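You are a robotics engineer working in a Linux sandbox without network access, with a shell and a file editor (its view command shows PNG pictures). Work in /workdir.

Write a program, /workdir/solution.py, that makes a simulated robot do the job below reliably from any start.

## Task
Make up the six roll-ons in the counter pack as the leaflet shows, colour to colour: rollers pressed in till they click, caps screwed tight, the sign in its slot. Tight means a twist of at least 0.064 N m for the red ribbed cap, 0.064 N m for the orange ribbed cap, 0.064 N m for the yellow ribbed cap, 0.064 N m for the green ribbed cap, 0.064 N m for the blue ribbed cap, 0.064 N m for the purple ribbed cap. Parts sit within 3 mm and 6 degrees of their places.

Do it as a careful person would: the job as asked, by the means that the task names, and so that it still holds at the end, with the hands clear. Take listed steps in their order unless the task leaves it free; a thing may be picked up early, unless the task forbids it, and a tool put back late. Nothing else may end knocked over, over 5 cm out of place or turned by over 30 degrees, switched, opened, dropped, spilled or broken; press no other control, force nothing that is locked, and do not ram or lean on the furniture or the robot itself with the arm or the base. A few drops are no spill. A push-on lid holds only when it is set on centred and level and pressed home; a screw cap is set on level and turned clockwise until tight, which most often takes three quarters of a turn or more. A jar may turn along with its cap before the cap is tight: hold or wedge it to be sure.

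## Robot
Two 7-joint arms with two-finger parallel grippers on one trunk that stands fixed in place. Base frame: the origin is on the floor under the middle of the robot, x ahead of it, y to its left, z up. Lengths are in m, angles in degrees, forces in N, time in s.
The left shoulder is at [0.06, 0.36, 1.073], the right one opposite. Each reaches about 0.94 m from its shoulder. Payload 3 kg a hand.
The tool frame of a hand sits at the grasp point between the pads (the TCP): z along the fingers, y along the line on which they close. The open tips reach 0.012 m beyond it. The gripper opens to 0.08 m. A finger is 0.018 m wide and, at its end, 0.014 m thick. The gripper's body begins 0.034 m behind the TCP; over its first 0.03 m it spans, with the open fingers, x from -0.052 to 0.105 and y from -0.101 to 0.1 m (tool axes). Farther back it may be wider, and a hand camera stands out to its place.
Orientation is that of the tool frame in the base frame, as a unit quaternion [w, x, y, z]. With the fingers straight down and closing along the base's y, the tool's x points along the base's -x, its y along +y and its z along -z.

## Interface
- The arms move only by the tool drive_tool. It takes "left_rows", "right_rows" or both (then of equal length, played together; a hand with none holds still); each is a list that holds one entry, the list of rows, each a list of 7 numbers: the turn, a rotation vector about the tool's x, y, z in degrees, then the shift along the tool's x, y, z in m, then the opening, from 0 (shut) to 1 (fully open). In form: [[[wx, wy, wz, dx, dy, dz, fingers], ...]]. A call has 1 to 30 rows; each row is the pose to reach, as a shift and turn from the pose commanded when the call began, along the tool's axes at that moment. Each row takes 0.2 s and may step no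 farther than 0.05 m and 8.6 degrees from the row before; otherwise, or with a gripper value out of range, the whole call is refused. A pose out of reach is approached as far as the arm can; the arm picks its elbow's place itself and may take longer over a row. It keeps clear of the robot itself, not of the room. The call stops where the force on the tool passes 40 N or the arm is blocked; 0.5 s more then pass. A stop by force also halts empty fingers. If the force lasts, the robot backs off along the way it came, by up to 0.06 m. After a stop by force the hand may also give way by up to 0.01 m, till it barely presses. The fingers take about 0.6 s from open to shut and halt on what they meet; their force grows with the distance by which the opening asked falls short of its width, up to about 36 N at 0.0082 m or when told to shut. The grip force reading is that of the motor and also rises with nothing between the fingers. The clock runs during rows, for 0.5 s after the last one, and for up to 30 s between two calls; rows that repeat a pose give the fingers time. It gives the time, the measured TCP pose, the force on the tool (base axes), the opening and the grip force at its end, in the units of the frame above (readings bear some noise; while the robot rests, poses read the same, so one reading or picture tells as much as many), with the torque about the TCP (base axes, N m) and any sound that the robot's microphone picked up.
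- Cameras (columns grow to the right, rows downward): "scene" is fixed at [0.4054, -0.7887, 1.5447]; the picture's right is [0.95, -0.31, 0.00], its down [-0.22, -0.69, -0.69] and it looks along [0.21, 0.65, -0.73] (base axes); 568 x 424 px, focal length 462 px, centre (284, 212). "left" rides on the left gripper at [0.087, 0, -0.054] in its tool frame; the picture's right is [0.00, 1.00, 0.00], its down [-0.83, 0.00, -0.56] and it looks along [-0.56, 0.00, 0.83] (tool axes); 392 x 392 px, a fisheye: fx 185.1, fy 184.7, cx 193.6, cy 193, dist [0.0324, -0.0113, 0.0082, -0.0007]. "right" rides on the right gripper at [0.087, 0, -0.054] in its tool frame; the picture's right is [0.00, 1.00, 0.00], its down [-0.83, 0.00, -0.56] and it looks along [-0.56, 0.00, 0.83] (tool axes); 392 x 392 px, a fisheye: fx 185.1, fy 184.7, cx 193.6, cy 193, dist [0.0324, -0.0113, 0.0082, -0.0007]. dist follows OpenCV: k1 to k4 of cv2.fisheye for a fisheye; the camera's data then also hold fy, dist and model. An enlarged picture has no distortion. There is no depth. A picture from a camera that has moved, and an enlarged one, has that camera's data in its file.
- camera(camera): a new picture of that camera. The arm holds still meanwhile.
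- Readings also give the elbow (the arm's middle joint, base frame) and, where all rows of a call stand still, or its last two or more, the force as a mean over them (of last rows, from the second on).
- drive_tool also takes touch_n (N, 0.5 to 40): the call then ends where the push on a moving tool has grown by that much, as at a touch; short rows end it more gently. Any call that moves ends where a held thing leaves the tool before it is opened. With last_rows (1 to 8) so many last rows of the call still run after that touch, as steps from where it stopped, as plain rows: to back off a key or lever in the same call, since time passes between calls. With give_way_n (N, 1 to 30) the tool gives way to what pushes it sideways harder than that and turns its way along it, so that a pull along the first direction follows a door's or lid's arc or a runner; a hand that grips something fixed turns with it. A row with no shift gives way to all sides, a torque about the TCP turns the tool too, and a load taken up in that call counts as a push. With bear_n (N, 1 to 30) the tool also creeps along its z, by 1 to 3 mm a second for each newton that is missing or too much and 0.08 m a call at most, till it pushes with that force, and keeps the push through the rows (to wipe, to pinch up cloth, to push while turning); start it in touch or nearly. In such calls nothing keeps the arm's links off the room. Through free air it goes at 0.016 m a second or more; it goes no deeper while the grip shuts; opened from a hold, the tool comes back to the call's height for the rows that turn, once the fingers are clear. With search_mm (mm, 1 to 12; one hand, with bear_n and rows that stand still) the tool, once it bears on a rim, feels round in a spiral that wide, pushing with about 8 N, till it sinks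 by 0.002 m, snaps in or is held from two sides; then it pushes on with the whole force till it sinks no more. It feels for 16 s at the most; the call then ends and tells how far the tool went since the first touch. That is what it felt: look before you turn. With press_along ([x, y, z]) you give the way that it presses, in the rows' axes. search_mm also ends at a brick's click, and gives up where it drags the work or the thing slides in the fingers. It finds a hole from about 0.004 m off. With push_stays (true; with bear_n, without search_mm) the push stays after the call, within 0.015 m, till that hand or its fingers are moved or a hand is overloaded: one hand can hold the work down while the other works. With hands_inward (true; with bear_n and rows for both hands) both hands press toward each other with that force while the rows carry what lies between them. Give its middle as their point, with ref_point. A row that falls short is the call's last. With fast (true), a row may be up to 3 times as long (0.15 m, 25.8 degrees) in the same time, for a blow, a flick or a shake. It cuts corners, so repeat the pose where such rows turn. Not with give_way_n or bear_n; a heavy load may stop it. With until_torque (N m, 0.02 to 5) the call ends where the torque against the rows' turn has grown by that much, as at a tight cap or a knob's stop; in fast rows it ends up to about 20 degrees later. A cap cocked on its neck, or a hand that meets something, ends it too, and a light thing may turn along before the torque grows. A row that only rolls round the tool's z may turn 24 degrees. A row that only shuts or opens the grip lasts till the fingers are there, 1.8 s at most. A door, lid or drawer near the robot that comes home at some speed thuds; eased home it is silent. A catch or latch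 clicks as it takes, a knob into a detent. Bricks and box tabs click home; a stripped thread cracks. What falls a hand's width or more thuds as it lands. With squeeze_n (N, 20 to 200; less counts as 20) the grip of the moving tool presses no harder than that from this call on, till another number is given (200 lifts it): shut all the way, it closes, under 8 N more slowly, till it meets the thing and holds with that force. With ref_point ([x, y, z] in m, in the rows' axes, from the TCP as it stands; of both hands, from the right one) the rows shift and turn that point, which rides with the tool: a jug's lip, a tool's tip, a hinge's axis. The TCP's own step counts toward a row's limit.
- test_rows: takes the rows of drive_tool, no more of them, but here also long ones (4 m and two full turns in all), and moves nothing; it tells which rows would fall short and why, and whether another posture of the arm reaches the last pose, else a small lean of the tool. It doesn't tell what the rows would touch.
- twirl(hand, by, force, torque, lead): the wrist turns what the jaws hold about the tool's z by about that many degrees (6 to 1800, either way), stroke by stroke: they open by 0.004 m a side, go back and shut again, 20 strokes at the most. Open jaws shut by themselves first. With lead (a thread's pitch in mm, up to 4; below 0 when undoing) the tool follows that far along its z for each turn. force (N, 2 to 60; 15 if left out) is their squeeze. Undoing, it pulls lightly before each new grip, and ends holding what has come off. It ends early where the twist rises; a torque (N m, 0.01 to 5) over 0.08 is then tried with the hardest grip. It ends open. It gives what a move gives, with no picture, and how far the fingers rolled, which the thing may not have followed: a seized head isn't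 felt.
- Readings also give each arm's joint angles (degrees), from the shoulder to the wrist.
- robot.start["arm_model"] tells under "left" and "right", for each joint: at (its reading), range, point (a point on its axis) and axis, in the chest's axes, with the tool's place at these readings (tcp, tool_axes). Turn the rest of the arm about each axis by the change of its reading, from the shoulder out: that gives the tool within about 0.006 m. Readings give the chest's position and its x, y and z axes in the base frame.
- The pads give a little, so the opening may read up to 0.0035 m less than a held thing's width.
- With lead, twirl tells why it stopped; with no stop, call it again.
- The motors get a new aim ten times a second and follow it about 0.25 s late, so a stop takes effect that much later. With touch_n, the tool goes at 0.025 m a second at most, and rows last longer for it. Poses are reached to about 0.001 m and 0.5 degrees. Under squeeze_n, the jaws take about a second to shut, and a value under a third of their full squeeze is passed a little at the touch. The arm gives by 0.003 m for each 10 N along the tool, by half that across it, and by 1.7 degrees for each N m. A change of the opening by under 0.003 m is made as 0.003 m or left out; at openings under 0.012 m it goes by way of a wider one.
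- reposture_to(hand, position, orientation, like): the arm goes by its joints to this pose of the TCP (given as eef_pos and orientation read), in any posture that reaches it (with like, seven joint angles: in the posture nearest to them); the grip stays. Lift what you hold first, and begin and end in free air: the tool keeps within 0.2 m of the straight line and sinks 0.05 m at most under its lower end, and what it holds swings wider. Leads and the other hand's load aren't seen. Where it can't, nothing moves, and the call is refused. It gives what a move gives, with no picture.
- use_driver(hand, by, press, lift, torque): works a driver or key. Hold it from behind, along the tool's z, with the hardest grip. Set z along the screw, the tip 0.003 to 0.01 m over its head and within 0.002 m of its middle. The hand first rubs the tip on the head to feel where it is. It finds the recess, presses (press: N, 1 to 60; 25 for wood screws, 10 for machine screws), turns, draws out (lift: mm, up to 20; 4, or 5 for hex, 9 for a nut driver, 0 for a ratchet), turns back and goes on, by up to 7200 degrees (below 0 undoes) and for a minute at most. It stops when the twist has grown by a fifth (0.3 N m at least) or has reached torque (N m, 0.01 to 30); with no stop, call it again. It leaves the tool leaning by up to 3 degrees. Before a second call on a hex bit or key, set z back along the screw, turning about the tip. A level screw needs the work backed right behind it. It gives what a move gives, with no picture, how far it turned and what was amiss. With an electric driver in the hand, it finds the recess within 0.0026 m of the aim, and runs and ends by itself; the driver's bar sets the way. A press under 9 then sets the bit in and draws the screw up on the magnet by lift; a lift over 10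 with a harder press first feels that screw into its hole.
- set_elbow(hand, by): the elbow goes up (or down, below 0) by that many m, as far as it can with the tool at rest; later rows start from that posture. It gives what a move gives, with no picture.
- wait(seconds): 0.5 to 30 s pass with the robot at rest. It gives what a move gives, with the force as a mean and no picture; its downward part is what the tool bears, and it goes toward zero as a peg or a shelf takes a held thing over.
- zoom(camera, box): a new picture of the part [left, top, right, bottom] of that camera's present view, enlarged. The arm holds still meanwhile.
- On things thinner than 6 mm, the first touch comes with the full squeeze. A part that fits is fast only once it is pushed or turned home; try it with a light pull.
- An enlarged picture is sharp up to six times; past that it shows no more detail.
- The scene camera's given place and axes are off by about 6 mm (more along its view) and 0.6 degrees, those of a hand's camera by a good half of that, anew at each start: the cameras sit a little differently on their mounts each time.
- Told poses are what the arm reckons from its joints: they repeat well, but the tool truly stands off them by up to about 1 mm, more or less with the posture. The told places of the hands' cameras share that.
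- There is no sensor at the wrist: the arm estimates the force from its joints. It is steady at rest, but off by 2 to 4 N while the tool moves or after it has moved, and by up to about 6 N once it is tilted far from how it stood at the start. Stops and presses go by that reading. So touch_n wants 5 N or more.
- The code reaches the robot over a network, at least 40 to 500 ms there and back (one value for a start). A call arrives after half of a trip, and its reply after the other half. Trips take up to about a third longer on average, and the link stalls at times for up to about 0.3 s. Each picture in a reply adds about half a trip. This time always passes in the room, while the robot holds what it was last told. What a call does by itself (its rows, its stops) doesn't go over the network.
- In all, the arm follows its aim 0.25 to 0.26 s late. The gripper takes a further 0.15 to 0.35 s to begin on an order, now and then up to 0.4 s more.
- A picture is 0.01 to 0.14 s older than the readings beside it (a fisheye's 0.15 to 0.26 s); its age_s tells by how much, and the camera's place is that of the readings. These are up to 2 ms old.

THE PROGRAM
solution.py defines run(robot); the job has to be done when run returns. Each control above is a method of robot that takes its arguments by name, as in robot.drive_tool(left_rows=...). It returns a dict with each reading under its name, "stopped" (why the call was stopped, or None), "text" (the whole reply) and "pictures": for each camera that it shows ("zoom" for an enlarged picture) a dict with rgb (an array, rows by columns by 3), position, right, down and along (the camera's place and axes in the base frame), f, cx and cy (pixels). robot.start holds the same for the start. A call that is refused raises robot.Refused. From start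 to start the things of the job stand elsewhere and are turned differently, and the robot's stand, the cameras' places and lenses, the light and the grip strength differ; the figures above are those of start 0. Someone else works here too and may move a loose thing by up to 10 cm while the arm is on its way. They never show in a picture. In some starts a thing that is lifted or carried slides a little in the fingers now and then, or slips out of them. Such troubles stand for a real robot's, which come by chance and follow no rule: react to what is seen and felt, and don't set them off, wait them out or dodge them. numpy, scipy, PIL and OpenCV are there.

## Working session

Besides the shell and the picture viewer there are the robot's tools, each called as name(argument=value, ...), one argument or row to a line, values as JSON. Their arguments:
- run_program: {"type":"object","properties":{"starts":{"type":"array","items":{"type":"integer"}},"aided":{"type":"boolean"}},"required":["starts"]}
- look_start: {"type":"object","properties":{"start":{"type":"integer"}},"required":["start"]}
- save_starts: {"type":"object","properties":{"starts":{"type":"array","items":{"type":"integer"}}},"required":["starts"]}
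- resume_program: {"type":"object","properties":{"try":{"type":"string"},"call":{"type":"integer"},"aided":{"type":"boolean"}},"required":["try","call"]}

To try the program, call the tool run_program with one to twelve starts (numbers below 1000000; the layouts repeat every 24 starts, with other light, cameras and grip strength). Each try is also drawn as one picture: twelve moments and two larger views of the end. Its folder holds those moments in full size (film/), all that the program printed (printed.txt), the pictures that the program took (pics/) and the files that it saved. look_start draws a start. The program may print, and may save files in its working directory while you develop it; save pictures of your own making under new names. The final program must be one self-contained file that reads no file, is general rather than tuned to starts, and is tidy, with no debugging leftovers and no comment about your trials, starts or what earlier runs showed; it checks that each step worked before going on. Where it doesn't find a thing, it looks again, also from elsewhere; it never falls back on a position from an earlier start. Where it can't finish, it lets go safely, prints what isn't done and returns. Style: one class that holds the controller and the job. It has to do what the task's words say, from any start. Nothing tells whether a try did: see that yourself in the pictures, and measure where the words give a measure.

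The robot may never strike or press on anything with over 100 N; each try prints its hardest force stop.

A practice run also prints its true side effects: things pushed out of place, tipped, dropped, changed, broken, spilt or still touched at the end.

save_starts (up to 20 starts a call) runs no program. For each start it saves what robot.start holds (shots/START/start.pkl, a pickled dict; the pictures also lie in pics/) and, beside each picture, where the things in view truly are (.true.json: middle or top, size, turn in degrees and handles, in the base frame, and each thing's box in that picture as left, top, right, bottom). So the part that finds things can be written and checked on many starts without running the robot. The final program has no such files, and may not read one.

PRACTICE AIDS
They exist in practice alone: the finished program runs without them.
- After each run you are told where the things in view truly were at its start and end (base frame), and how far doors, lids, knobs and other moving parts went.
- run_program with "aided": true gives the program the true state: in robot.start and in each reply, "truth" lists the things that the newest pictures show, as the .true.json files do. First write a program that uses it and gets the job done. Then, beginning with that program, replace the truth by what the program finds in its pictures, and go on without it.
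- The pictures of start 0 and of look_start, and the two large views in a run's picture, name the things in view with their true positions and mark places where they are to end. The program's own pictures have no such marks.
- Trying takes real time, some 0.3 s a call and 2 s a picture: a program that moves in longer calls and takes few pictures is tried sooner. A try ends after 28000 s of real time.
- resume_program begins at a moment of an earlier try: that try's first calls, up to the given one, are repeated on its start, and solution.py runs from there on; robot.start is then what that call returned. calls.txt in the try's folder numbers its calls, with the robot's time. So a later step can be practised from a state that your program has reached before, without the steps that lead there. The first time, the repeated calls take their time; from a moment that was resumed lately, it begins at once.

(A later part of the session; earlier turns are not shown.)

View /workdir/tmp/a.png

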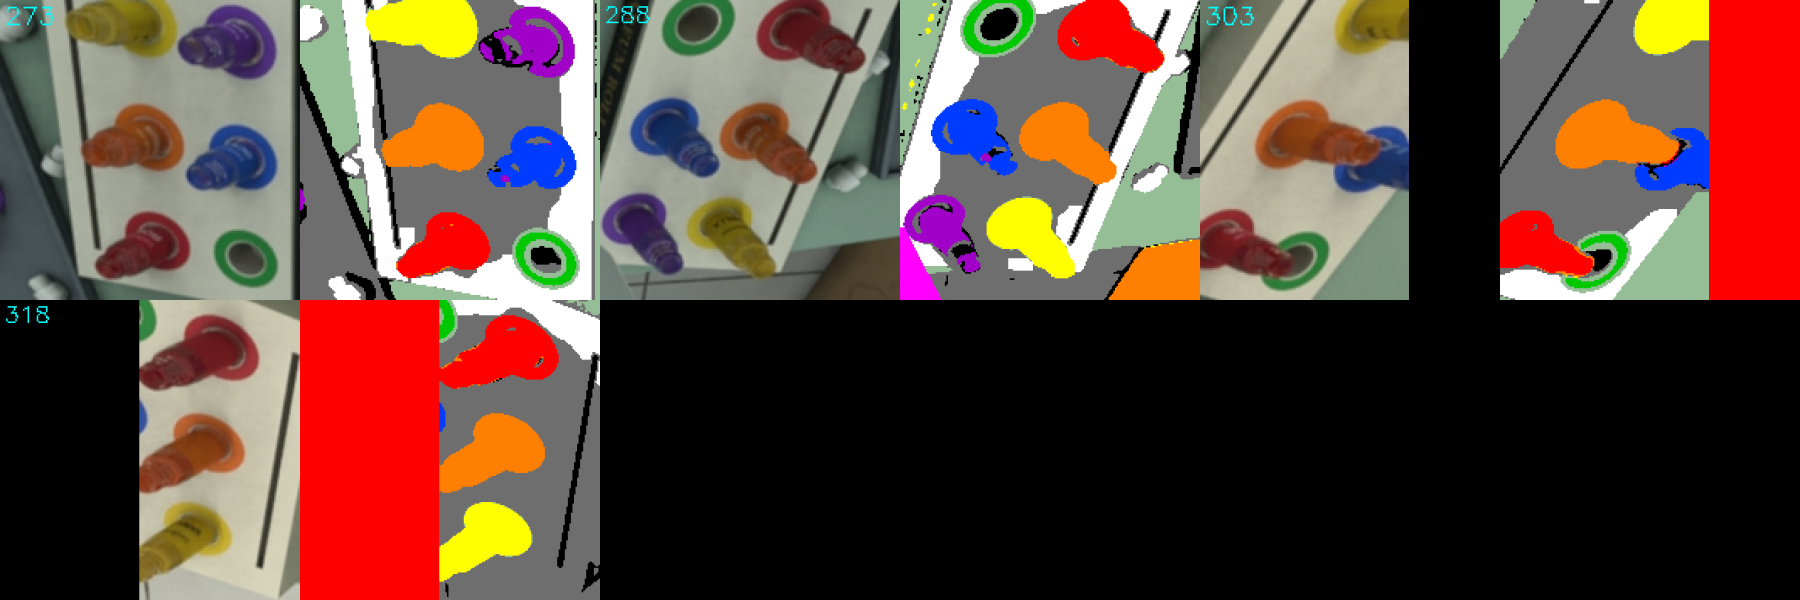

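```bash
cd /workdir && wc -l src/*.py dev/dbg.py && cat src/1_head.py
```

```text
  335 src/1_head.py
  248 src/2_find.py
  428 src/3_plan.py
  653 src/4_job.py
   87 dev/dbg.py
 1751 total
"""Makes up six roll-ons in a counter pack: bottles, roller plugs, screw caps, sign."""
from itertools import islice, permutations, product
from types import SimpleNamespace as Record

import cv2
import numpy as np
from scipy.ndimage import map_coordinates, percentile_filter
from scipy.optimize import least_squares
from scipy.spatial import KDTree
from scipy.spatial.transform import Rotation

MM = 0.001
UP = np.array([0.0, 0.0, 1.0])
SIDE = {"left": 1, "right": -1}
OTHER = {"left": "right", "right": "left"}
TABLE = 0.74

# Picture labels. The six colours come first, in the order of the pack's holes.
COLOURS = ("red", "orange", "yellow", "green", "blue", "purple")
HUE_LIMITS = (8, 36, 80, 180, 245, 315)
WHITE, BLACK, GREY, CLOTH, UNSEEN = range(6, 11)
CREAM = np.array([1.0, 0.96, 0.86])

# The pack, in its own frame: the origin is the middle of its top.
PACK_TOP = 0.77
PACK_HALF = np.array([95, 62, 15]) * MM
HOLES = np.array([[x, y, 0] for y in (14, -36) for x in (-62, 0, 62)]) * MM
RING_RADIUS = 18.3 * MM
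SLOT, SLOT_DEPTH = np.array([0, 49, 0]) * MM, 0.02
SIGN_HALF = np.array([75, 1.5, 57.5]) * MM
SIGN_DOTS = np.array([[19.6 * (i - 2.5), 0, -4.2] for i in range(6)]) * MM

# Trays and what is fixed on them (x of the middle, half sizes, height of the top), in the tray's frame.
TRAY_HALF, TRAY_FLOOR, TRAY_RIM = np.array([140, 130]) * MM, 0.746, 0.750
FITTINGS = {"left": [(0.014, 0.017, 0.095, 0.766), (-0.051, 0.017, 0.095, 0.766), (0.095, 0.012, 0.085, 0.762)],
            "right": [(-0.018, 0.012, 0.085, 0.758), (-0.070, 0.012, 0.085, 0.758)]}
LEAFLET_HALF, LEAFLET_SLOPE = 0.215, 55

# Round parts: (height, radius) in mm from the middle, upward as they are assembled.
PROFILES = {
    "bottle": [(-32, 9.6), (18.5, 9.9), (21.5, 7.1), (32, 7.0)],
    "plug": [(-10.4, 4.3), (-9.6, 5), (-2.1, 5), (-2, 7.2), (6.5, 7.2), (8.5, 5.2), (10.2, 2.5)],
    "cap": [(-14, 10.5), (13.2, 10.5), (14, 9.8)],
}

SEAT = {"bottle": 0.778, "plug": 0.8125, "cap": 0.814}  # Height of the middle in the finished pack.
GRIP_ABOVE = {"bottle": (0.014, 0.019), "plug": (0.0105,), "cap": (0.015,)}  # TCP from the middle, upright.
GRIP_BELOW = {"bottle": 0.012, "plug": 0.012, "cap": 0.008}  # The same crosswise, to hand over.
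PROUD = {"bottle": 0, "plug": 0.0015, "cap": 0.006}  # Height above the seat at which a part first rests.
ENTRY = {"bottle": 0.024, "plug": 0.007, "cap": 0.018}  # Its way down to there from the mouth that it enters.
TOP = {"plug": 0.823, "cap": 0.8285}
SIGN_SLANT = 12
OPENINGS = {"bottle": {"direct": (17, 22), "hand over": (17, 22), "fetch": (11, 70)},  # What a good grip reads, in mm.
            "plug": {"direct": (11.5, 15), "hand over": (7, 10), "fetch": (6, 25)},
            "cap": {"direct": (18, 22), "hand over": (18, 22), "fetch": (16, 37)}}

# The arms.
SHOULDER = np.array([0.06, 0.36, 1.073])
ARM_LENGTH, WRIST_BEHIND, WRIST_ASIDE, WRIST_RADIUS, WRIST_RANGE = 0.719, 0.207, 0.088, 0.075, 148
UPRIGHT_REACH, FULL_OPENING, PRESS_WIDTH, FINGERTIP, STROKE = 0.775, 0.08, 0.072, 0.012, 270
GIVE = 0.52 * MM  # How far the commanded pose lies beyond the true one for each newton of a press.

# Plan views of the table: corner, cell size and number of cells.
PLAN_CORNER, CELL, PLAN_SIZE = np.array([0.44, -0.74]), 2 * MM, (330, 760)
LEVER = 0.1  # Fits count an angle as the arc it makes at this radius.
SIGN_PLAY = np.array([[1, 0, 0, 0, 0, 0], [0, 1, 0, 0, 0, 0], [0, 0, 0, 0, 0, 1], [0, -SIGN_HALF[2] / LEVER, 0, 1, 0, 0]])

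CAMERA_PLACE, CAMERA_TILT = np.array([0.0866, 0, -0.0537]), 34.2
CAMERA_AXES = Rotation.from_euler("zy", [90, -CAMERA_TILT], degrees=True).as_matrix()

# Places for the left hand; the right one's are mirrored.
PARK, PARK_JOINTS = np.array([0.45, 0.45, 1.08]), [-13, -20, 0, 140, 0, 55, -58]
SURVEY_EYES = np.array([[0.55, 0.33, 1.15], [0.70, 0.12, 1.15], [0.90, 0.30, 1.15], [0.79, 0.55, 1.15]])
SURVEY_AIM = np.array([0.74, 0.33, 0.75])
SURVEY_TILES = np.array([[x, y, 0.75] for y in (0.10, 0.33, 0.56) for x in (0.63, 0.85)])


def unit(v):
    return v / np.linalg.norm(v, axis=-1, keepdims=True)


def turn(axis, degrees):
    """Matrix of a turn about the axis 'x', 'y' or 'z'."""
    return Rotation.from_euler(axis, degrees, degrees=True).as_matrix()


def tool_axes(yaw, pitch=0, roll=0):
    """Fingers down, camera looking along the yaw; a positive pitch lowers the camera."""
    return turn("z", yaw) @ np.diag([-1.0, 1, -1]) @ turn("y", -pitch) @ turn("x", roll)


def frame_about(axis):
    """Right-handed axes whose third is the given one."""
    first = unit(np.cross(np.eye(3)[np.argmin(abs(axis))], axis))
    return np.column_stack([first, np.cross(axis, first), axis])


def circle(count):
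    angle = np.arange(count) * 2 * np.pi / count
    return np.column_stack([np.cos(angle), np.sin(angle), np.zeros(count)])


def lattice(*ranges):
    return np.stack(np.meshgrid(*ranges, indexing="ij"), -1).reshape(-1, len(ranges))


def signed_distance(mask):
    """Distance in pixels from the mask's edge, negative inside."""
    mask = mask.astype(np.uint8)
    outside, inside = (cv2.distanceTransform(m, cv2.DIST_L2, 5) for m in (1 - mask, mask))
    return np.clip(np.where(mask, 0.5 - inside, outside - 0.5), -1e3, 1e3)


def make_shape(profile, step=0.1):
    """A body of revolution: its distance table, points on its skin and points within."""
    height, radius = np.array(profile, float).T
    along, across = np.mgrid[-45:45:step, 0:25:step]
    solid = (along >= height[0]) & (along <= height[-1]) & (across <= np.interp(along, height, radius))
    rings = np.union1d(height, np.linspace(height[0], height[-1], 12))
    skin = [circle(24) * np.interp(h, height, radius) + h * UP for h in rings]
    core = [circle(5) * (np.interp(h, height, radius) - 2) + h * UP
            for h in np.linspace(height[0] + 2, height[-1] - 3, 6)]
    return Record(table=signed_distance(solid) * step * MM, step=step * MM, half=-height[0] * MM,
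                  radius=radius.max() * MM, skin=np.vstack(skin) * MM, core=np.vstack(core) * MM)


SHAPES = {kind: make_shape(profile) for kind, profile in PROFILES.items()}


def part_distance(part, points):
    """Signed distance of points from a round part."""
    shape, offset = SHAPES[part.kind], points - part.centre
    along = offset @ part.axis
    across = np.sqrt(np.maximum((offset ** 2).sum(-1) - along ** 2, 0))
    row, column = np.clip(along, -0.044, 0.044), np.minimum(across, 0.024)
    near = shape.table[np.rint((row + 0.045) / shape.step).astype(int), np.rint(column / shape.step).astype(int)]
    return near + np.hypot(along - row, across - column)


def outline(part, eye):
    """Points of a round part that lie on its silhouette as seen from the eye."""
    points = SHAPES[part.kind].skin @ frame_about(part.axis).T + part.centre
    reach = np.array([1, 2, 3.5, 5, 8, 12, 17, 24, 33]) * MM
    rays = points[:, None] + np.r_[-reach, reach][:, None] * unit(points - eye)[:, None]
    return points[part_distance(part, rays).min(1) > -0.15 * MM]


def project(shot, points):
    """Pixel (column, row) and depth of points."""
    seen = (points - shot.eye) @ shot.axes
    depth = np.maximum(seen[..., 2], 0.005)
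    return shot.centre + shot.f * seen[..., :2] / depth[..., None], depth


def on_level(shot, pixels, height):
    """Where the rays through these pixels meet a level plane."""
    rays = np.c_[(pixels - shot.centre) / shot.f, np.ones(len(pixels))] @ shot.axes.T
    return shot.eye + rays * (height - shot.eye[2]) / np.minimum(rays[:, 2:], -1e-3)


def lookup(shot, image, points, outside):
    """The image's value at each point."""
    pixel = np.floor(project(shot, points)[0]).astype(int)
    within = ((pixel >= 2) & (pixel < len(image) - 2)).all(-1)
    pixel[~within] = 0
    values = image[pixel[..., 1], pixel[..., 0]]
    values[~within] = outside
    return values


def classify(rgb, white, scale):
    """Label of each pixel, given the camera's white and the picture's pixels per metre."""
    smooth = cv2.GaussianBlur(rgb.astype(np.float32), (0, 0), 0.8) / white.astype(np.float32)
    hue, saturation, value = cv2.split(cv2.cvtColor(smooth, cv2.COLOR_RGB2HSV))
    red, green, blue = cv2.split(smooth)
    cloth = 2 * green - red - blue > 0.17 * value
    vivid = (saturation > 0.4) & (saturation * value > 0.1)
    ground = cv2.resize(np.where(cloth, 0.62 * value, value), (20, 20), interpolation=cv2.INTER_AREA)
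    ground = percentile_filter(ground, 45, size=int(np.clip(0.09 * scale * 20 / len(rgb), 5, 19)))
    bright = value / (cv2.resize(cv2.GaussianBlur(ground, (0, 0), 1), value.shape) + 0.01)
    window = np.ones((2 * int(min(5 * MM * scale, 25)) + 1,) * 2)
    peak = cv2.dilate(np.where(cloth | vivid, 0, bright), window)
    glaring = cv2.dilate(cv2.blur(rgb.max(2), (3, 3)), window) > 235
    pale = (peak > np.where(glaring, 1.25, 1.6)) & (bright > np.maximum(0.58 * peak, 0.7 + 0.3 * peak))
    labels = np.select([vivid, cloth, pale, bright < 0.72],
                       [np.digitize(hue, HUE_LIMITS) % 6, CLOTH, WHITE, BLACK], GREY)
    return labels.astype(np.uint8)


def disc(radius):
    return cv2.getStructuringElement(cv2.MORPH_ELLIPSE, (2 * int(radius) + 1,) * 2)


def filled(mask):
    contours = cv2.findContours(mask.astype(np.uint8), cv2.RETR_EXTERNAL, cv2.CHAIN_APPROX_SIMPLE)[0]
    return cv2.drawContours(np.zeros(mask.shape, np.uint8), [c for c in contours if cv2.contourArea(c) > 20], -1, 1, -1)


def patches(shot, label):
    """The patches that bear a label, each out to where its colour is half way to that of its background."""
    span = np.clip(1.5 * MM * shot.scale, 3, 8)
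    own = (shot.labels == label).astype(np.uint8)
    core = filled(cv2.morphologyEx(own, cv2.MORPH_CLOSE, disc(1 if label == WHITE else span)))
    near, rgb = cv2.dilate(core, disc(span)), shot.rgb.astype(np.float32)

    def mean_colour(mask):
        total = cv2.GaussianBlur(np.dstack([rgb * mask[..., None], mask]), (0, 0), span)
        return total[..., :3] / (total[..., 3:] + 1e-6)

    outside = mean_colour(1 - near)
    contrast = mean_colour(own) - outside
    share = ((rgb - outside) * contrast).sum(-1) / ((contrast ** 2).sum(-1) + 1)
    fringe = (near > 0) & (share > (0.33 if label == WHITE else 0.5)) & (shot.labels != UNSEEN)
    return filled(cv2.morphologyEx(fringe | cv2.erode(core, disc(1)), cv2.MORPH_OPEN, disc(1)))


def edge_gap(shot, label, points):
    """How far (m) points seem to lie outside the patches that bear a label."""
    if label not in shot.gaps:
        shot.gaps[label] = cv2.GaussianBlur(signed_distance(patches(shot, label)), (0, 0), 0.8)
    pixel, depth = project(shot, points)
    return map_coordinates(shot.gaps[label], pixel.T[::-1] - 0.5, order=1, mode="nearest") * depth / shot.f


def settle(residuals, start, tolerance):
    """Robust least squares; the parameters are scaled like metres."""
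    return least_squares(residuals, start, loss="cauchy", f_scale=tolerance, x_scale=MM,
                         xtol=1e-4, ftol=1e-4, max_nfev=12).x


def hand_boxes(width):
    """The hand as boxes in its tool frame: (middles, half sizes, axes); the fingers come first."""
    y = width / MM / 2
    rows = [(0, side * (y + a), z, *half, 0) for a, z, half in
            ((7, 2.5, (9, 7, 9.5)), (14.5, -11, (9.5, 5.5, 4)), (18, -24.5, (10.5, 7.5, 9.5))) for side in (1, -1)]
    rows += [(0, 0, -42, 20.5, 102, 8, 0), (0, 0, -60, 24.5, 102, 10, 0), (0, 0, -89, 32, 102, 19, 0),
             (-40.5, 0, -62.5, 11.5, 16, 17.5, 0), (92.5, 0, -64.5, 12.5, 13, 12.5, -34),
             (58, 0, -82, 30, 5, 5, -20), (0, 0, -160, 48, 95, 52, 0)]
    rows = np.array(rows, float)
    return rows[:, :3] * MM, rows[:, 3:6] * MM, turn("y", rows[:, 6])


def hand_corners(width):
    middles, halves, axes = hand_boxes(width)
    return middles[:, None] + (lattice(*[(-1, 1)] * 3) * halves[:, None]) @ axes.transpose(0, 2, 1)


def develop(shot, mount, white):
    """Gives a picture its corrected camera and its labels, with the hand blanked out."""
    shot.eye, shot.axes = remounted(shot, mount).eye, remounted(shot, mount).axes
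    shot.labels, shot.gaps = classify(shot.rgb, white, shot.scale), {}
    blank = np.zeros_like(shot.labels)
    for corners in hand_corners(shot.width)[:7]:
        pixels = project(shot, corners @ shot.tool.axes.T + shot.tool.place)[0]
        cv2.fillConvexPoly(blank, cv2.convexHull(np.rint(pixels).astype(np.int32)), 1)
    span = 2 * int(0.008 * shot.f) + 1
    shot.labels[cv2.dilate(blank, np.ones((span, span))) > 0] = UNSEEN


def remounted(shot, mount):
    """The shot's camera, moved from its told place by a shift and a small turn."""
    return Record(**{**vars(shot), "eye": shot.told_eye + shot.told_axes @ mount[:3],
                     "axes": shot.told_axes @ Rotation.from_rotvec(mount[3:] / LEVER).as_matrix()})


def plan_view(shots, height):
    """For each cell of a level plane, the share of the pictures that show each label there."""
    counts = np.zeros((PLAN_SIZE[0] * PLAN_SIZE[1], UNSEEN + 1), np.float32)
    for shot in shots:
        lens = np.array([[shot.f, 0, shot.centre[0] - 0.5], [0, shot.f, shot.centre[1] - 0.5], [0, 0, 1]])
        plane = np.column_stack([(0, CELL, 0), (CELL, 0, 0), np.r_[PLAN_CORNER, height] - shot.eye])
        labels = cv2.warpPerspective(shot.labels, lens @ shot.axes.T @ plane, PLAN_SIZE[::-1], borderValue=UNSEEN,
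                                     flags=cv2.INTER_NEAREST | cv2.WARP_INVERSE_MAP).ravel()
        seen = np.flatnonzero(labels != UNSEEN)
        counts[seen, labels[seen]] += 1
    return (counts / np.maximum(counts.sum(1, keepdims=True), 2)).reshape(*PLAN_SIZE, -1)


def match(plan, points, layers, xs, ys, yaws):
    """The pose (x, y, yaw) at which points meet the highest values in their layers of a plan."""
    for _ in range(3):
        middles, best = lattice(xs, ys), (-np.inf,)
        for yaw in yaws:
            cells = np.rint((middles[:, None] + (points @ turn("z", yaw).T)[:, :2] - PLAN_CORNER) / CELL).astype(int)
            cells = np.clip(cells, 0, np.array(PLAN_SIZE) - 1)
            scores = plan[cells[..., 0], cells[..., 1], layers].mean(1)
            best = max(best, (scores.max(), *middles[scores.argmax()], yaw))
        xs, ys, yaws = (middle + (old[1] - old[0]) * np.arange(-1, 1.1, 1 / 3)
                        for middle, old in zip(best[1:], (xs, ys, yaws)))
    return best[0], np.array(best[1:])


def level_pose(x, y, yaw, height):
    return Record(place=np.array([x, y, height]), axes=turn("z", yaw), yaw=yaw)


def placed(pose, points):
    return points @ pose.axes.T + pose.place


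def local(pose, points):
    return (points - pose.place) @ pose.axes


def ring_rims(pack):
    return placed(pack, HOLES[:, None] + RING_RADIUS * circle(24))


def fit_pack(pack, shots, parts, mount=None):
    """Fits the pack's pose to its rings, and the camera's mount too if one is given.

    Returns the pose, the mount and, for each picture, the share of the rims that fit.
    """
    def gaps(x):
        pose = level_pose(x[0], x[1], np.degrees(x[2] / LEVER), PACK_TOP + (0 if mount is None else x[3]))
        views = shots if mount is None else [remounted(shot, x[4:]) for shot in shots]
        return pose, views, np.array([[edge_gap(view, colour, rim) for colour, rim in enumerate(ring_rims(pose))]
                                      for view in views]).reshape(len(shots), -1)

    x = np.r_[pack.place[:2], np.radians(pack.yaw) * LEVER, [] if mount is None else np.r_[0, mount]]
    for tolerance in (4, 1, 0.3):
        pose, views, _ = gaps(x)
        rims = ring_rims(pose).reshape(-1, 3)
        seen = np.array([in_view(view, rims) & unhidden(view.eye, rims, parts) for view in views])
        x = settle(lambda x: (gaps(x)[2] * seen).ravel(), x, tolerance * MM)
    pose, _, misfit = gaps(x)
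    return pose, x[4:], ((abs(misfit) < 0.8 * MM) & seen).sum(1) / np.maximum(seen.sum(1), 30)


def find_pack(shots):
    rings = (HOLES[:, None] + 0.015 * circle(8)).reshape(-1, 3)
    plan = cv2.GaussianBlur(plan_view(shots, PACK_TOP)[..., :6].copy(), (0, 0), 1.5)
    score, pose = match(plan, rings, np.repeat(range(6), 8), np.arange(0.52, 0.95, 0.008),
                        np.arange(-0.35, 0.5, 0.008), np.arange(-180, 180, 8))
    return level_pose(*pose, PACK_TOP) if score > 0.15 else None
```

```bash
cd /workdir && cat src/2_find.py
```

```text
def border(half_x, half_y, step):
    """Points on the sides of a level rectangle."""
    xs, ys = (np.linspace(-half, half, 2 + int(2 * half / step)) for half in (half_x, half_y))
    return np.vstack([lattice(xs, [-half_y, half_y], [0]), lattice([-half_x, half_x], ys, [0])])


def find_furniture(shots):
    """The trays, the foot of the leaflet and the table's outline."""
    cloth = plan_view(shots, 0.745)[..., CLOTH]
    plan = cv2.GaussianBlur(np.dstack([cloth < 0.25, cloth > 0.25]).astype(np.float32), (0, 0), 1.5)
    inner, outer = (border(*(TRAY_HALF + margin), 0.02) for margin in (-0.003, 0.003))
    rim, layers = np.vstack([inner, outer]), np.repeat([0, 1], [len(inner), len(outer)])
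    trays = {}
    for hand, side in SIDE.items():
        pose = match(plan, rim, layers, np.arange(0.62, 0.85, 0.006), side * np.arange(0.02, 0.6, 0.006),
                     np.arange(-30, 31, 3))[1]
        trays[hand] = level_pose(*pose, 0)
    foot = lattice([0.005], np.linspace(-0.2, 0.2, 21), [0])
    ends = lattice([0.02, 0.04, 0.06], [-1, 1], [0])
    inner = np.vstack([foot, ends * [1, LEAFLET_HALF - 0.01, 0]])
    outer = np.vstack([foot - [0.01, 0, 0], ends * [1, LEAFLET_HALF + 0.01, 0]])
    pose = match(plan, np.vstack([inner, outer]), np.repeat([0, 1], len(inner)), np.arange(0.86, 1.03, 0.006),
                 np.arange(-0.3, 0.5, 0.008), np.arange(-30, 31, 3))[1]
    rows, columns = ((cloth > 0.5).mean(axis) > 0.2 for axis in (1, 0))
    front = PLAN_CORNER[0] + CELL * rows.argmax()
    sides = PLAN_CORNER[1] + CELL * np.flatnonzero(columns)[[0, -1]]
    return Record(trays=trays, leaflet=level_pose(*pose, TABLE), front=front, sides=sides)


def in_view(shot, points, sign=None):
    """Which points are in the picture, hidden neither by the fingers nor by the sign."""
    seen = lookup(shot, shot.labels, points, UNSEEN) != UNSEEN
    return seen if sign is None else seen & ~behind_sign(shot.eye, points, sign)


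def behind_sign(eye, points, sign):
    eye, points = local(sign, eye), local(sign, points)
    crossing = eye + (points - eye) * (eye[1] / (eye[1] - points[..., 1:2] + 1e-9))
    return (eye[1] * points[..., 1] < 0) & (abs(crossing[..., ::2]) < SIGN_HALF[::2] + 2 * MM).all(-1)


def nudged(pose, x):
    """A pose after a shift and a small turn, both along its own axes."""
    return Record(place=pose.place + pose.axes @ x[:3],
                  axes=pose.axes @ Rotation.from_rotvec(x[3:] / LEVER).as_matrix())


def fit_sign(sign, shots, free, tolerances=(4, 1.5, 0.5)):
    """Fits the sign to its dots and its outline; free holds the ways it can move as rows."""
    dots = SIGN_DOTS[:, None] + 7 * MM * circle(10)[:, [0, 2, 1]]
    edge = border(SIGN_HALF[0], SIGN_HALF[2], 0.012)[:, [0, 2, 1]]
    edge = edge[edge[:, 2] > -0.035]
    for tolerance in tolerances:
        marks = []
        for shot in shots:
            facing = unit(local(sign, shot.eye))[1]
            if abs(facing) > 0.12:
                face = np.array([-np.sign(facing), 1, 1]), np.array([0, np.sign(facing) * SIGN_HALF[1], 0])
                marks += [(shot, colour, dot * face[0] + face[1]) for colour, dot in enumerate(dots)]
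                marks.append((shot, BLACK, edge - face[1] * (edge[:, 2:] > 0.055)))
        marks = [(shot, label, points[in_view(shot, placed(sign, points))]) for shot, label, points in marks]
        marks = [mark for mark in marks if len(mark[2])]
        if not marks:
            return sign, 0

        def gaps(x):
            pose = nudged(sign, x @ free)
            return np.concatenate([edge_gap(shot, label, placed(pose, points)) for shot, label, points in marks])

        x = settle(gaps, np.zeros(len(free)), tolerance * MM)
        sign, misfit = nudged(sign, x @ free), abs(gaps(x))
    return sign, np.mean(misfit < MM)


def upright_sign(tray):
    foot = placed(tray, np.array([FITTINGS["left"][2][0], 0, 0.748]))
    return Record(place=foot + SIGN_HALF[2] * UP, axes=turn("z", heading(tray.axes[:, 0]) - 90))


def slotted_sign(pack):
    return Record(place=placed(pack, SLOT) + (SIGN_HALF[2] - SLOT_DEPTH) * UP, axes=pack.axes)


def find_sign(shots, upright):
    """The sign near an upright pose in its holder or its slot, where it can lean a little either way."""
    sign, quality = fit_sign(upright, shots, SIGN_PLAY)
    return sign if quality > 0.3 else None


def label_of(part):
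    return WHITE if part.kind == "plug" else part.colour


def coverage(shots, label, points, sign):
    """Share of the sightings of each set of points that bear the label."""
    hits = total = 0
    for shot in shots:
        seen = in_view(shot, points, sign)
        hits = hits + (seen & (lookup(shot, shot.labels, points, UNSEEN) == label)).sum(-1)
        total = total + seen.sum(-1)
    return hits / np.maximum(total, points.shape[-2] * min(len(shots), 2) * 0.6)


def presence(shots, room, kind, hole):
    """How much of the top of a bottle or a cap shows where it belongs in the pack, from 0 to 1."""
    heights = np.array({"bottle": (0.016, 0.021, 0.026), "cap": (0.005, 0.008, 0.011)}[kind])
    points = seated(room.pack, kind, hole).centre + heights[:, None, None] * UP + 4 * MM * circle(5)
    return coverage(shots, hole, points.reshape(-1, 3), room.sign)


def fit_part(part, shots, sign=None, free=None, tolerances=(3, 1.2, 0.5)):
    """Fits a round part to its silhouettes and rates the fit from 0 to 1.

    The rows of free are the shifts and turns that it may make; left out, it may make any.
    """
    label, shape = label_of(part), SHAPES[part.kind]
    part, free = Record(**{**vars(part), "quality": 0}), np.eye(6) if free is None else free
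    for tolerance in tolerances:
        views = [(shot, outline(part, shot.eye)) for shot in shots]
        views = [(shot, points[in_view(shot, points, sign)] - part.centre) for shot, points in views]
        views = [view for view in views if len(view[1]) > 5]
        if not views:
            return part

        def motion(x):
            return (x @ free)[:3], Rotation.from_rotvec((x @ free)[3:] / shape.half).as_matrix()

        def gaps(x):
            shift, tilt = motion(x)
            found = [edge_gap(shot, label, part.centre + shift + points @ tilt.T) for shot, points in views]
            return np.concatenate(found + [0.02 * x, [(x @ free)[3:] @ part.axis]])

        x = settle(gaps, np.zeros(len(free)), tolerance * MM)
        misfit = gaps(x)[:-len(free) - 1]
        part.centre, part.axis = part.centre + motion(x)[0], motion(x)[1] @ part.axis
    core = shape.core @ frame_about(part.axis).T + part.centre
    part.quality = np.mean(1 / (1 + (misfit / MM) ** 2)) * coverage(shots, label, core, sign) ** 0.5
    return part


def flipped(part):
    return Record(**{**vars(part), "axis": -part.axis})


def at_rest(part, room):
    """The part lying or standing, whichever is nearer, on the table or tray beneath it."""
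    upright, shape = abs(part.axis[2]) > 0.8, SHAPES[part.kind]
    axis = unit(part.axis * (UP if upright else 1 - UP))
    height = floor_under(room, part.centre) + (shape.half if upright else shape.radius)
    return Record(**{**vars(part), "centre": np.r_[part.centre[:2], height], "axis": axis})


def closed_end(cap, shots):
    """Positive if the cap's axis points to its closed end: the open one is darker than its rim."""
    vote, steps = 0, np.linspace(-10, 10, 41)
    for shot in shots:
        way = np.sign((shot.eye - cap.centre) @ cap.axis)
        end = cap.centre + way * SHAPES["cap"].half * cap.axis
        facing = way * unit(shot.eye - end) @ cap.axis
        line = end + steps[:, None] * MM * unit(np.cross(shot.eye - end, cap.axis))
        if facing > 0.3 and np.isin(lookup(shot, shot.labels, line, UNSEEN), (cap.colour, BLACK)).mean() > 0.8:
            light = lookup(shot, shot.rgb.max(2), line, 0)
            rim = min(light[steps < -7].max(), light[steps > 7].max()) + 1.0
            vote += way * facing * np.clip(np.median(light[abs(steps) < 4]) / rim - 0.72, -0.2, 0.2)
    return vote


def showing(shots, point):
    return [shot for shot in shots if in_view(shot, point[None])[0]]


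def find_near(kind, colour, point, shots, room):
    """The best pose of a loose part near a point, from a wide choice of attitudes."""
    part, shape, shots = Record(kind=kind, colour=colour), SHAPES[kind], showing(shots, point)
    axes = np.vstack([UP] + [unit(circle(count) + rise * UP) for count, rise in ((6, 1.7), (12, 0.45), (16, 0))])
    cores = np.array([shape.core[::2] @ frame_about(axis).T for axis in axes])
    for step in shape.half / np.array([2, 3, 6]):
        shifts = step * lattice(*[(-1, 0, 1)] * 3)
        points = point + shifts[:, None, None] + cores
        scores = coverage(shots, label_of(part), points, room.sign) + np.zeros(points.shape[:2])
        scores -= 50 * np.maximum(TABLE + MM - points[..., 2].min(-1), 0)
        shift, attitude = np.unravel_index(scores.argmax(), scores.shape)
        point = point + shifts[shift]
    part.centre, part.axis, part.quality = point, axes[attitude], 0
    if scores.max() < 0.45:
        return part
    starts = [part] if kind == "cap" else [part, flipped(part)]
    loose = best([fit_part(start, shots, room.sign) for start in starts])
    starts = [loose] if kind == "cap" else [loose, flipped(loose)]
    if kind == "plug":
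        starts += [Record(**{**vars(loose), "axis": axis}) for axis in circle(4)]
    if kind == "bottle":
        starts = [start for start in starts if start.axis[2] > -0.8]
    resting = best([fit_part(at_rest(start, room), shots, room.sign, np.eye(6)[[0, 1, 5]]) for start in starts])
    part = resting if resting.quality > (0.65 if kind == "plug" else 0.85) * loose.quality else loose
    part.vote = closed_end(part, shots) if kind == "cap" else 1
    return part if part.vote >= 0 else flipped(part)


def best(fits):
    return max(fits, key=lambda fit: fit.quality)


def on_table(points, room):
    """Which points lie over the table, but neither on the pack nor on the leaflet."""
    leaflet, pack = local(room.leaflet, points), local(room.pack, points)
    return ((points[:, 0] > room.front - 0.01) & (points[:, 0] < 1.05)
            & (points[:, 1] > room.sides[0]) & (points[:, 1] < room.sides[1])
            & ((leaflet[:, 0] < 0) | (abs(leaflet[:, 1]) > LEAFLET_HALF + 0.005))
            & (abs(pack[:, :2]) > PACK_HALF[:2]).any(1))


def find_parts(kind, colour, shots, room):
    """All that may be loose parts of a kind and colour."""
    label = label_of(Record(kind=kind, colour=colour))
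    seeds = []
    for shot in shots:
        _, _, stats, middles = cv2.connectedComponentsWithStats((shot.labels == label).astype(np.uint8))
        area = stats[1:, cv2.CC_STAT_AREA] / (shot.scale * MM) ** 2
        middles = middles[1:][(area > 50) & (area < (700 if kind == "plug" else 3000))] + 0.5
        seeds += [on_level(shot, middles, height) for height in (0.749, 0.757, 0.766, 0.778)]
    seeds = np.vstack(seeds)
    seeds = seeds[on_table(seeds, room)]
    scores = coverage(shots, label, seeds[:, None] + circle(5) * SHAPES[kind].radius / 2, room.sign)
    parts = []
    for _ in range(16 if kind == "plug" else 5):
        if not len(seeds) or scores.max() < 0.45:
            break
        seed = seeds[scores.argmax()]
        part = find_near(kind, colour, seed, shots, room)
        scores[np.linalg.norm(seeds - seed, axis=1) < 0.012] = 0
        if part.quality > 0.3 and on_table(part.centre[None], room)[0]:
            scores[part_distance(part, seeds) < 3 * MM] = 0
            parts.append(part)
    return parts


def find_loose(shots, room, wanted):
    """The likeliest loose parts, as many of each (kind, colour) as are wanted, no two in one place."""
    wanted, found = list(wanted), []
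    candidates = [part for name in set(wanted) for part in find_parts(*name, shots, room)]
    for part in sorted(candidates, key=lambda part: -part.quality - 0.2 * (part.kind == "bottle")):
        if (part.kind, part.colour) in wanted and all(part_distance(other, part.centre) > 3 * MM for other in found):
            wanted.remove((part.kind, part.colour))
            found.append(part)
    return found
```

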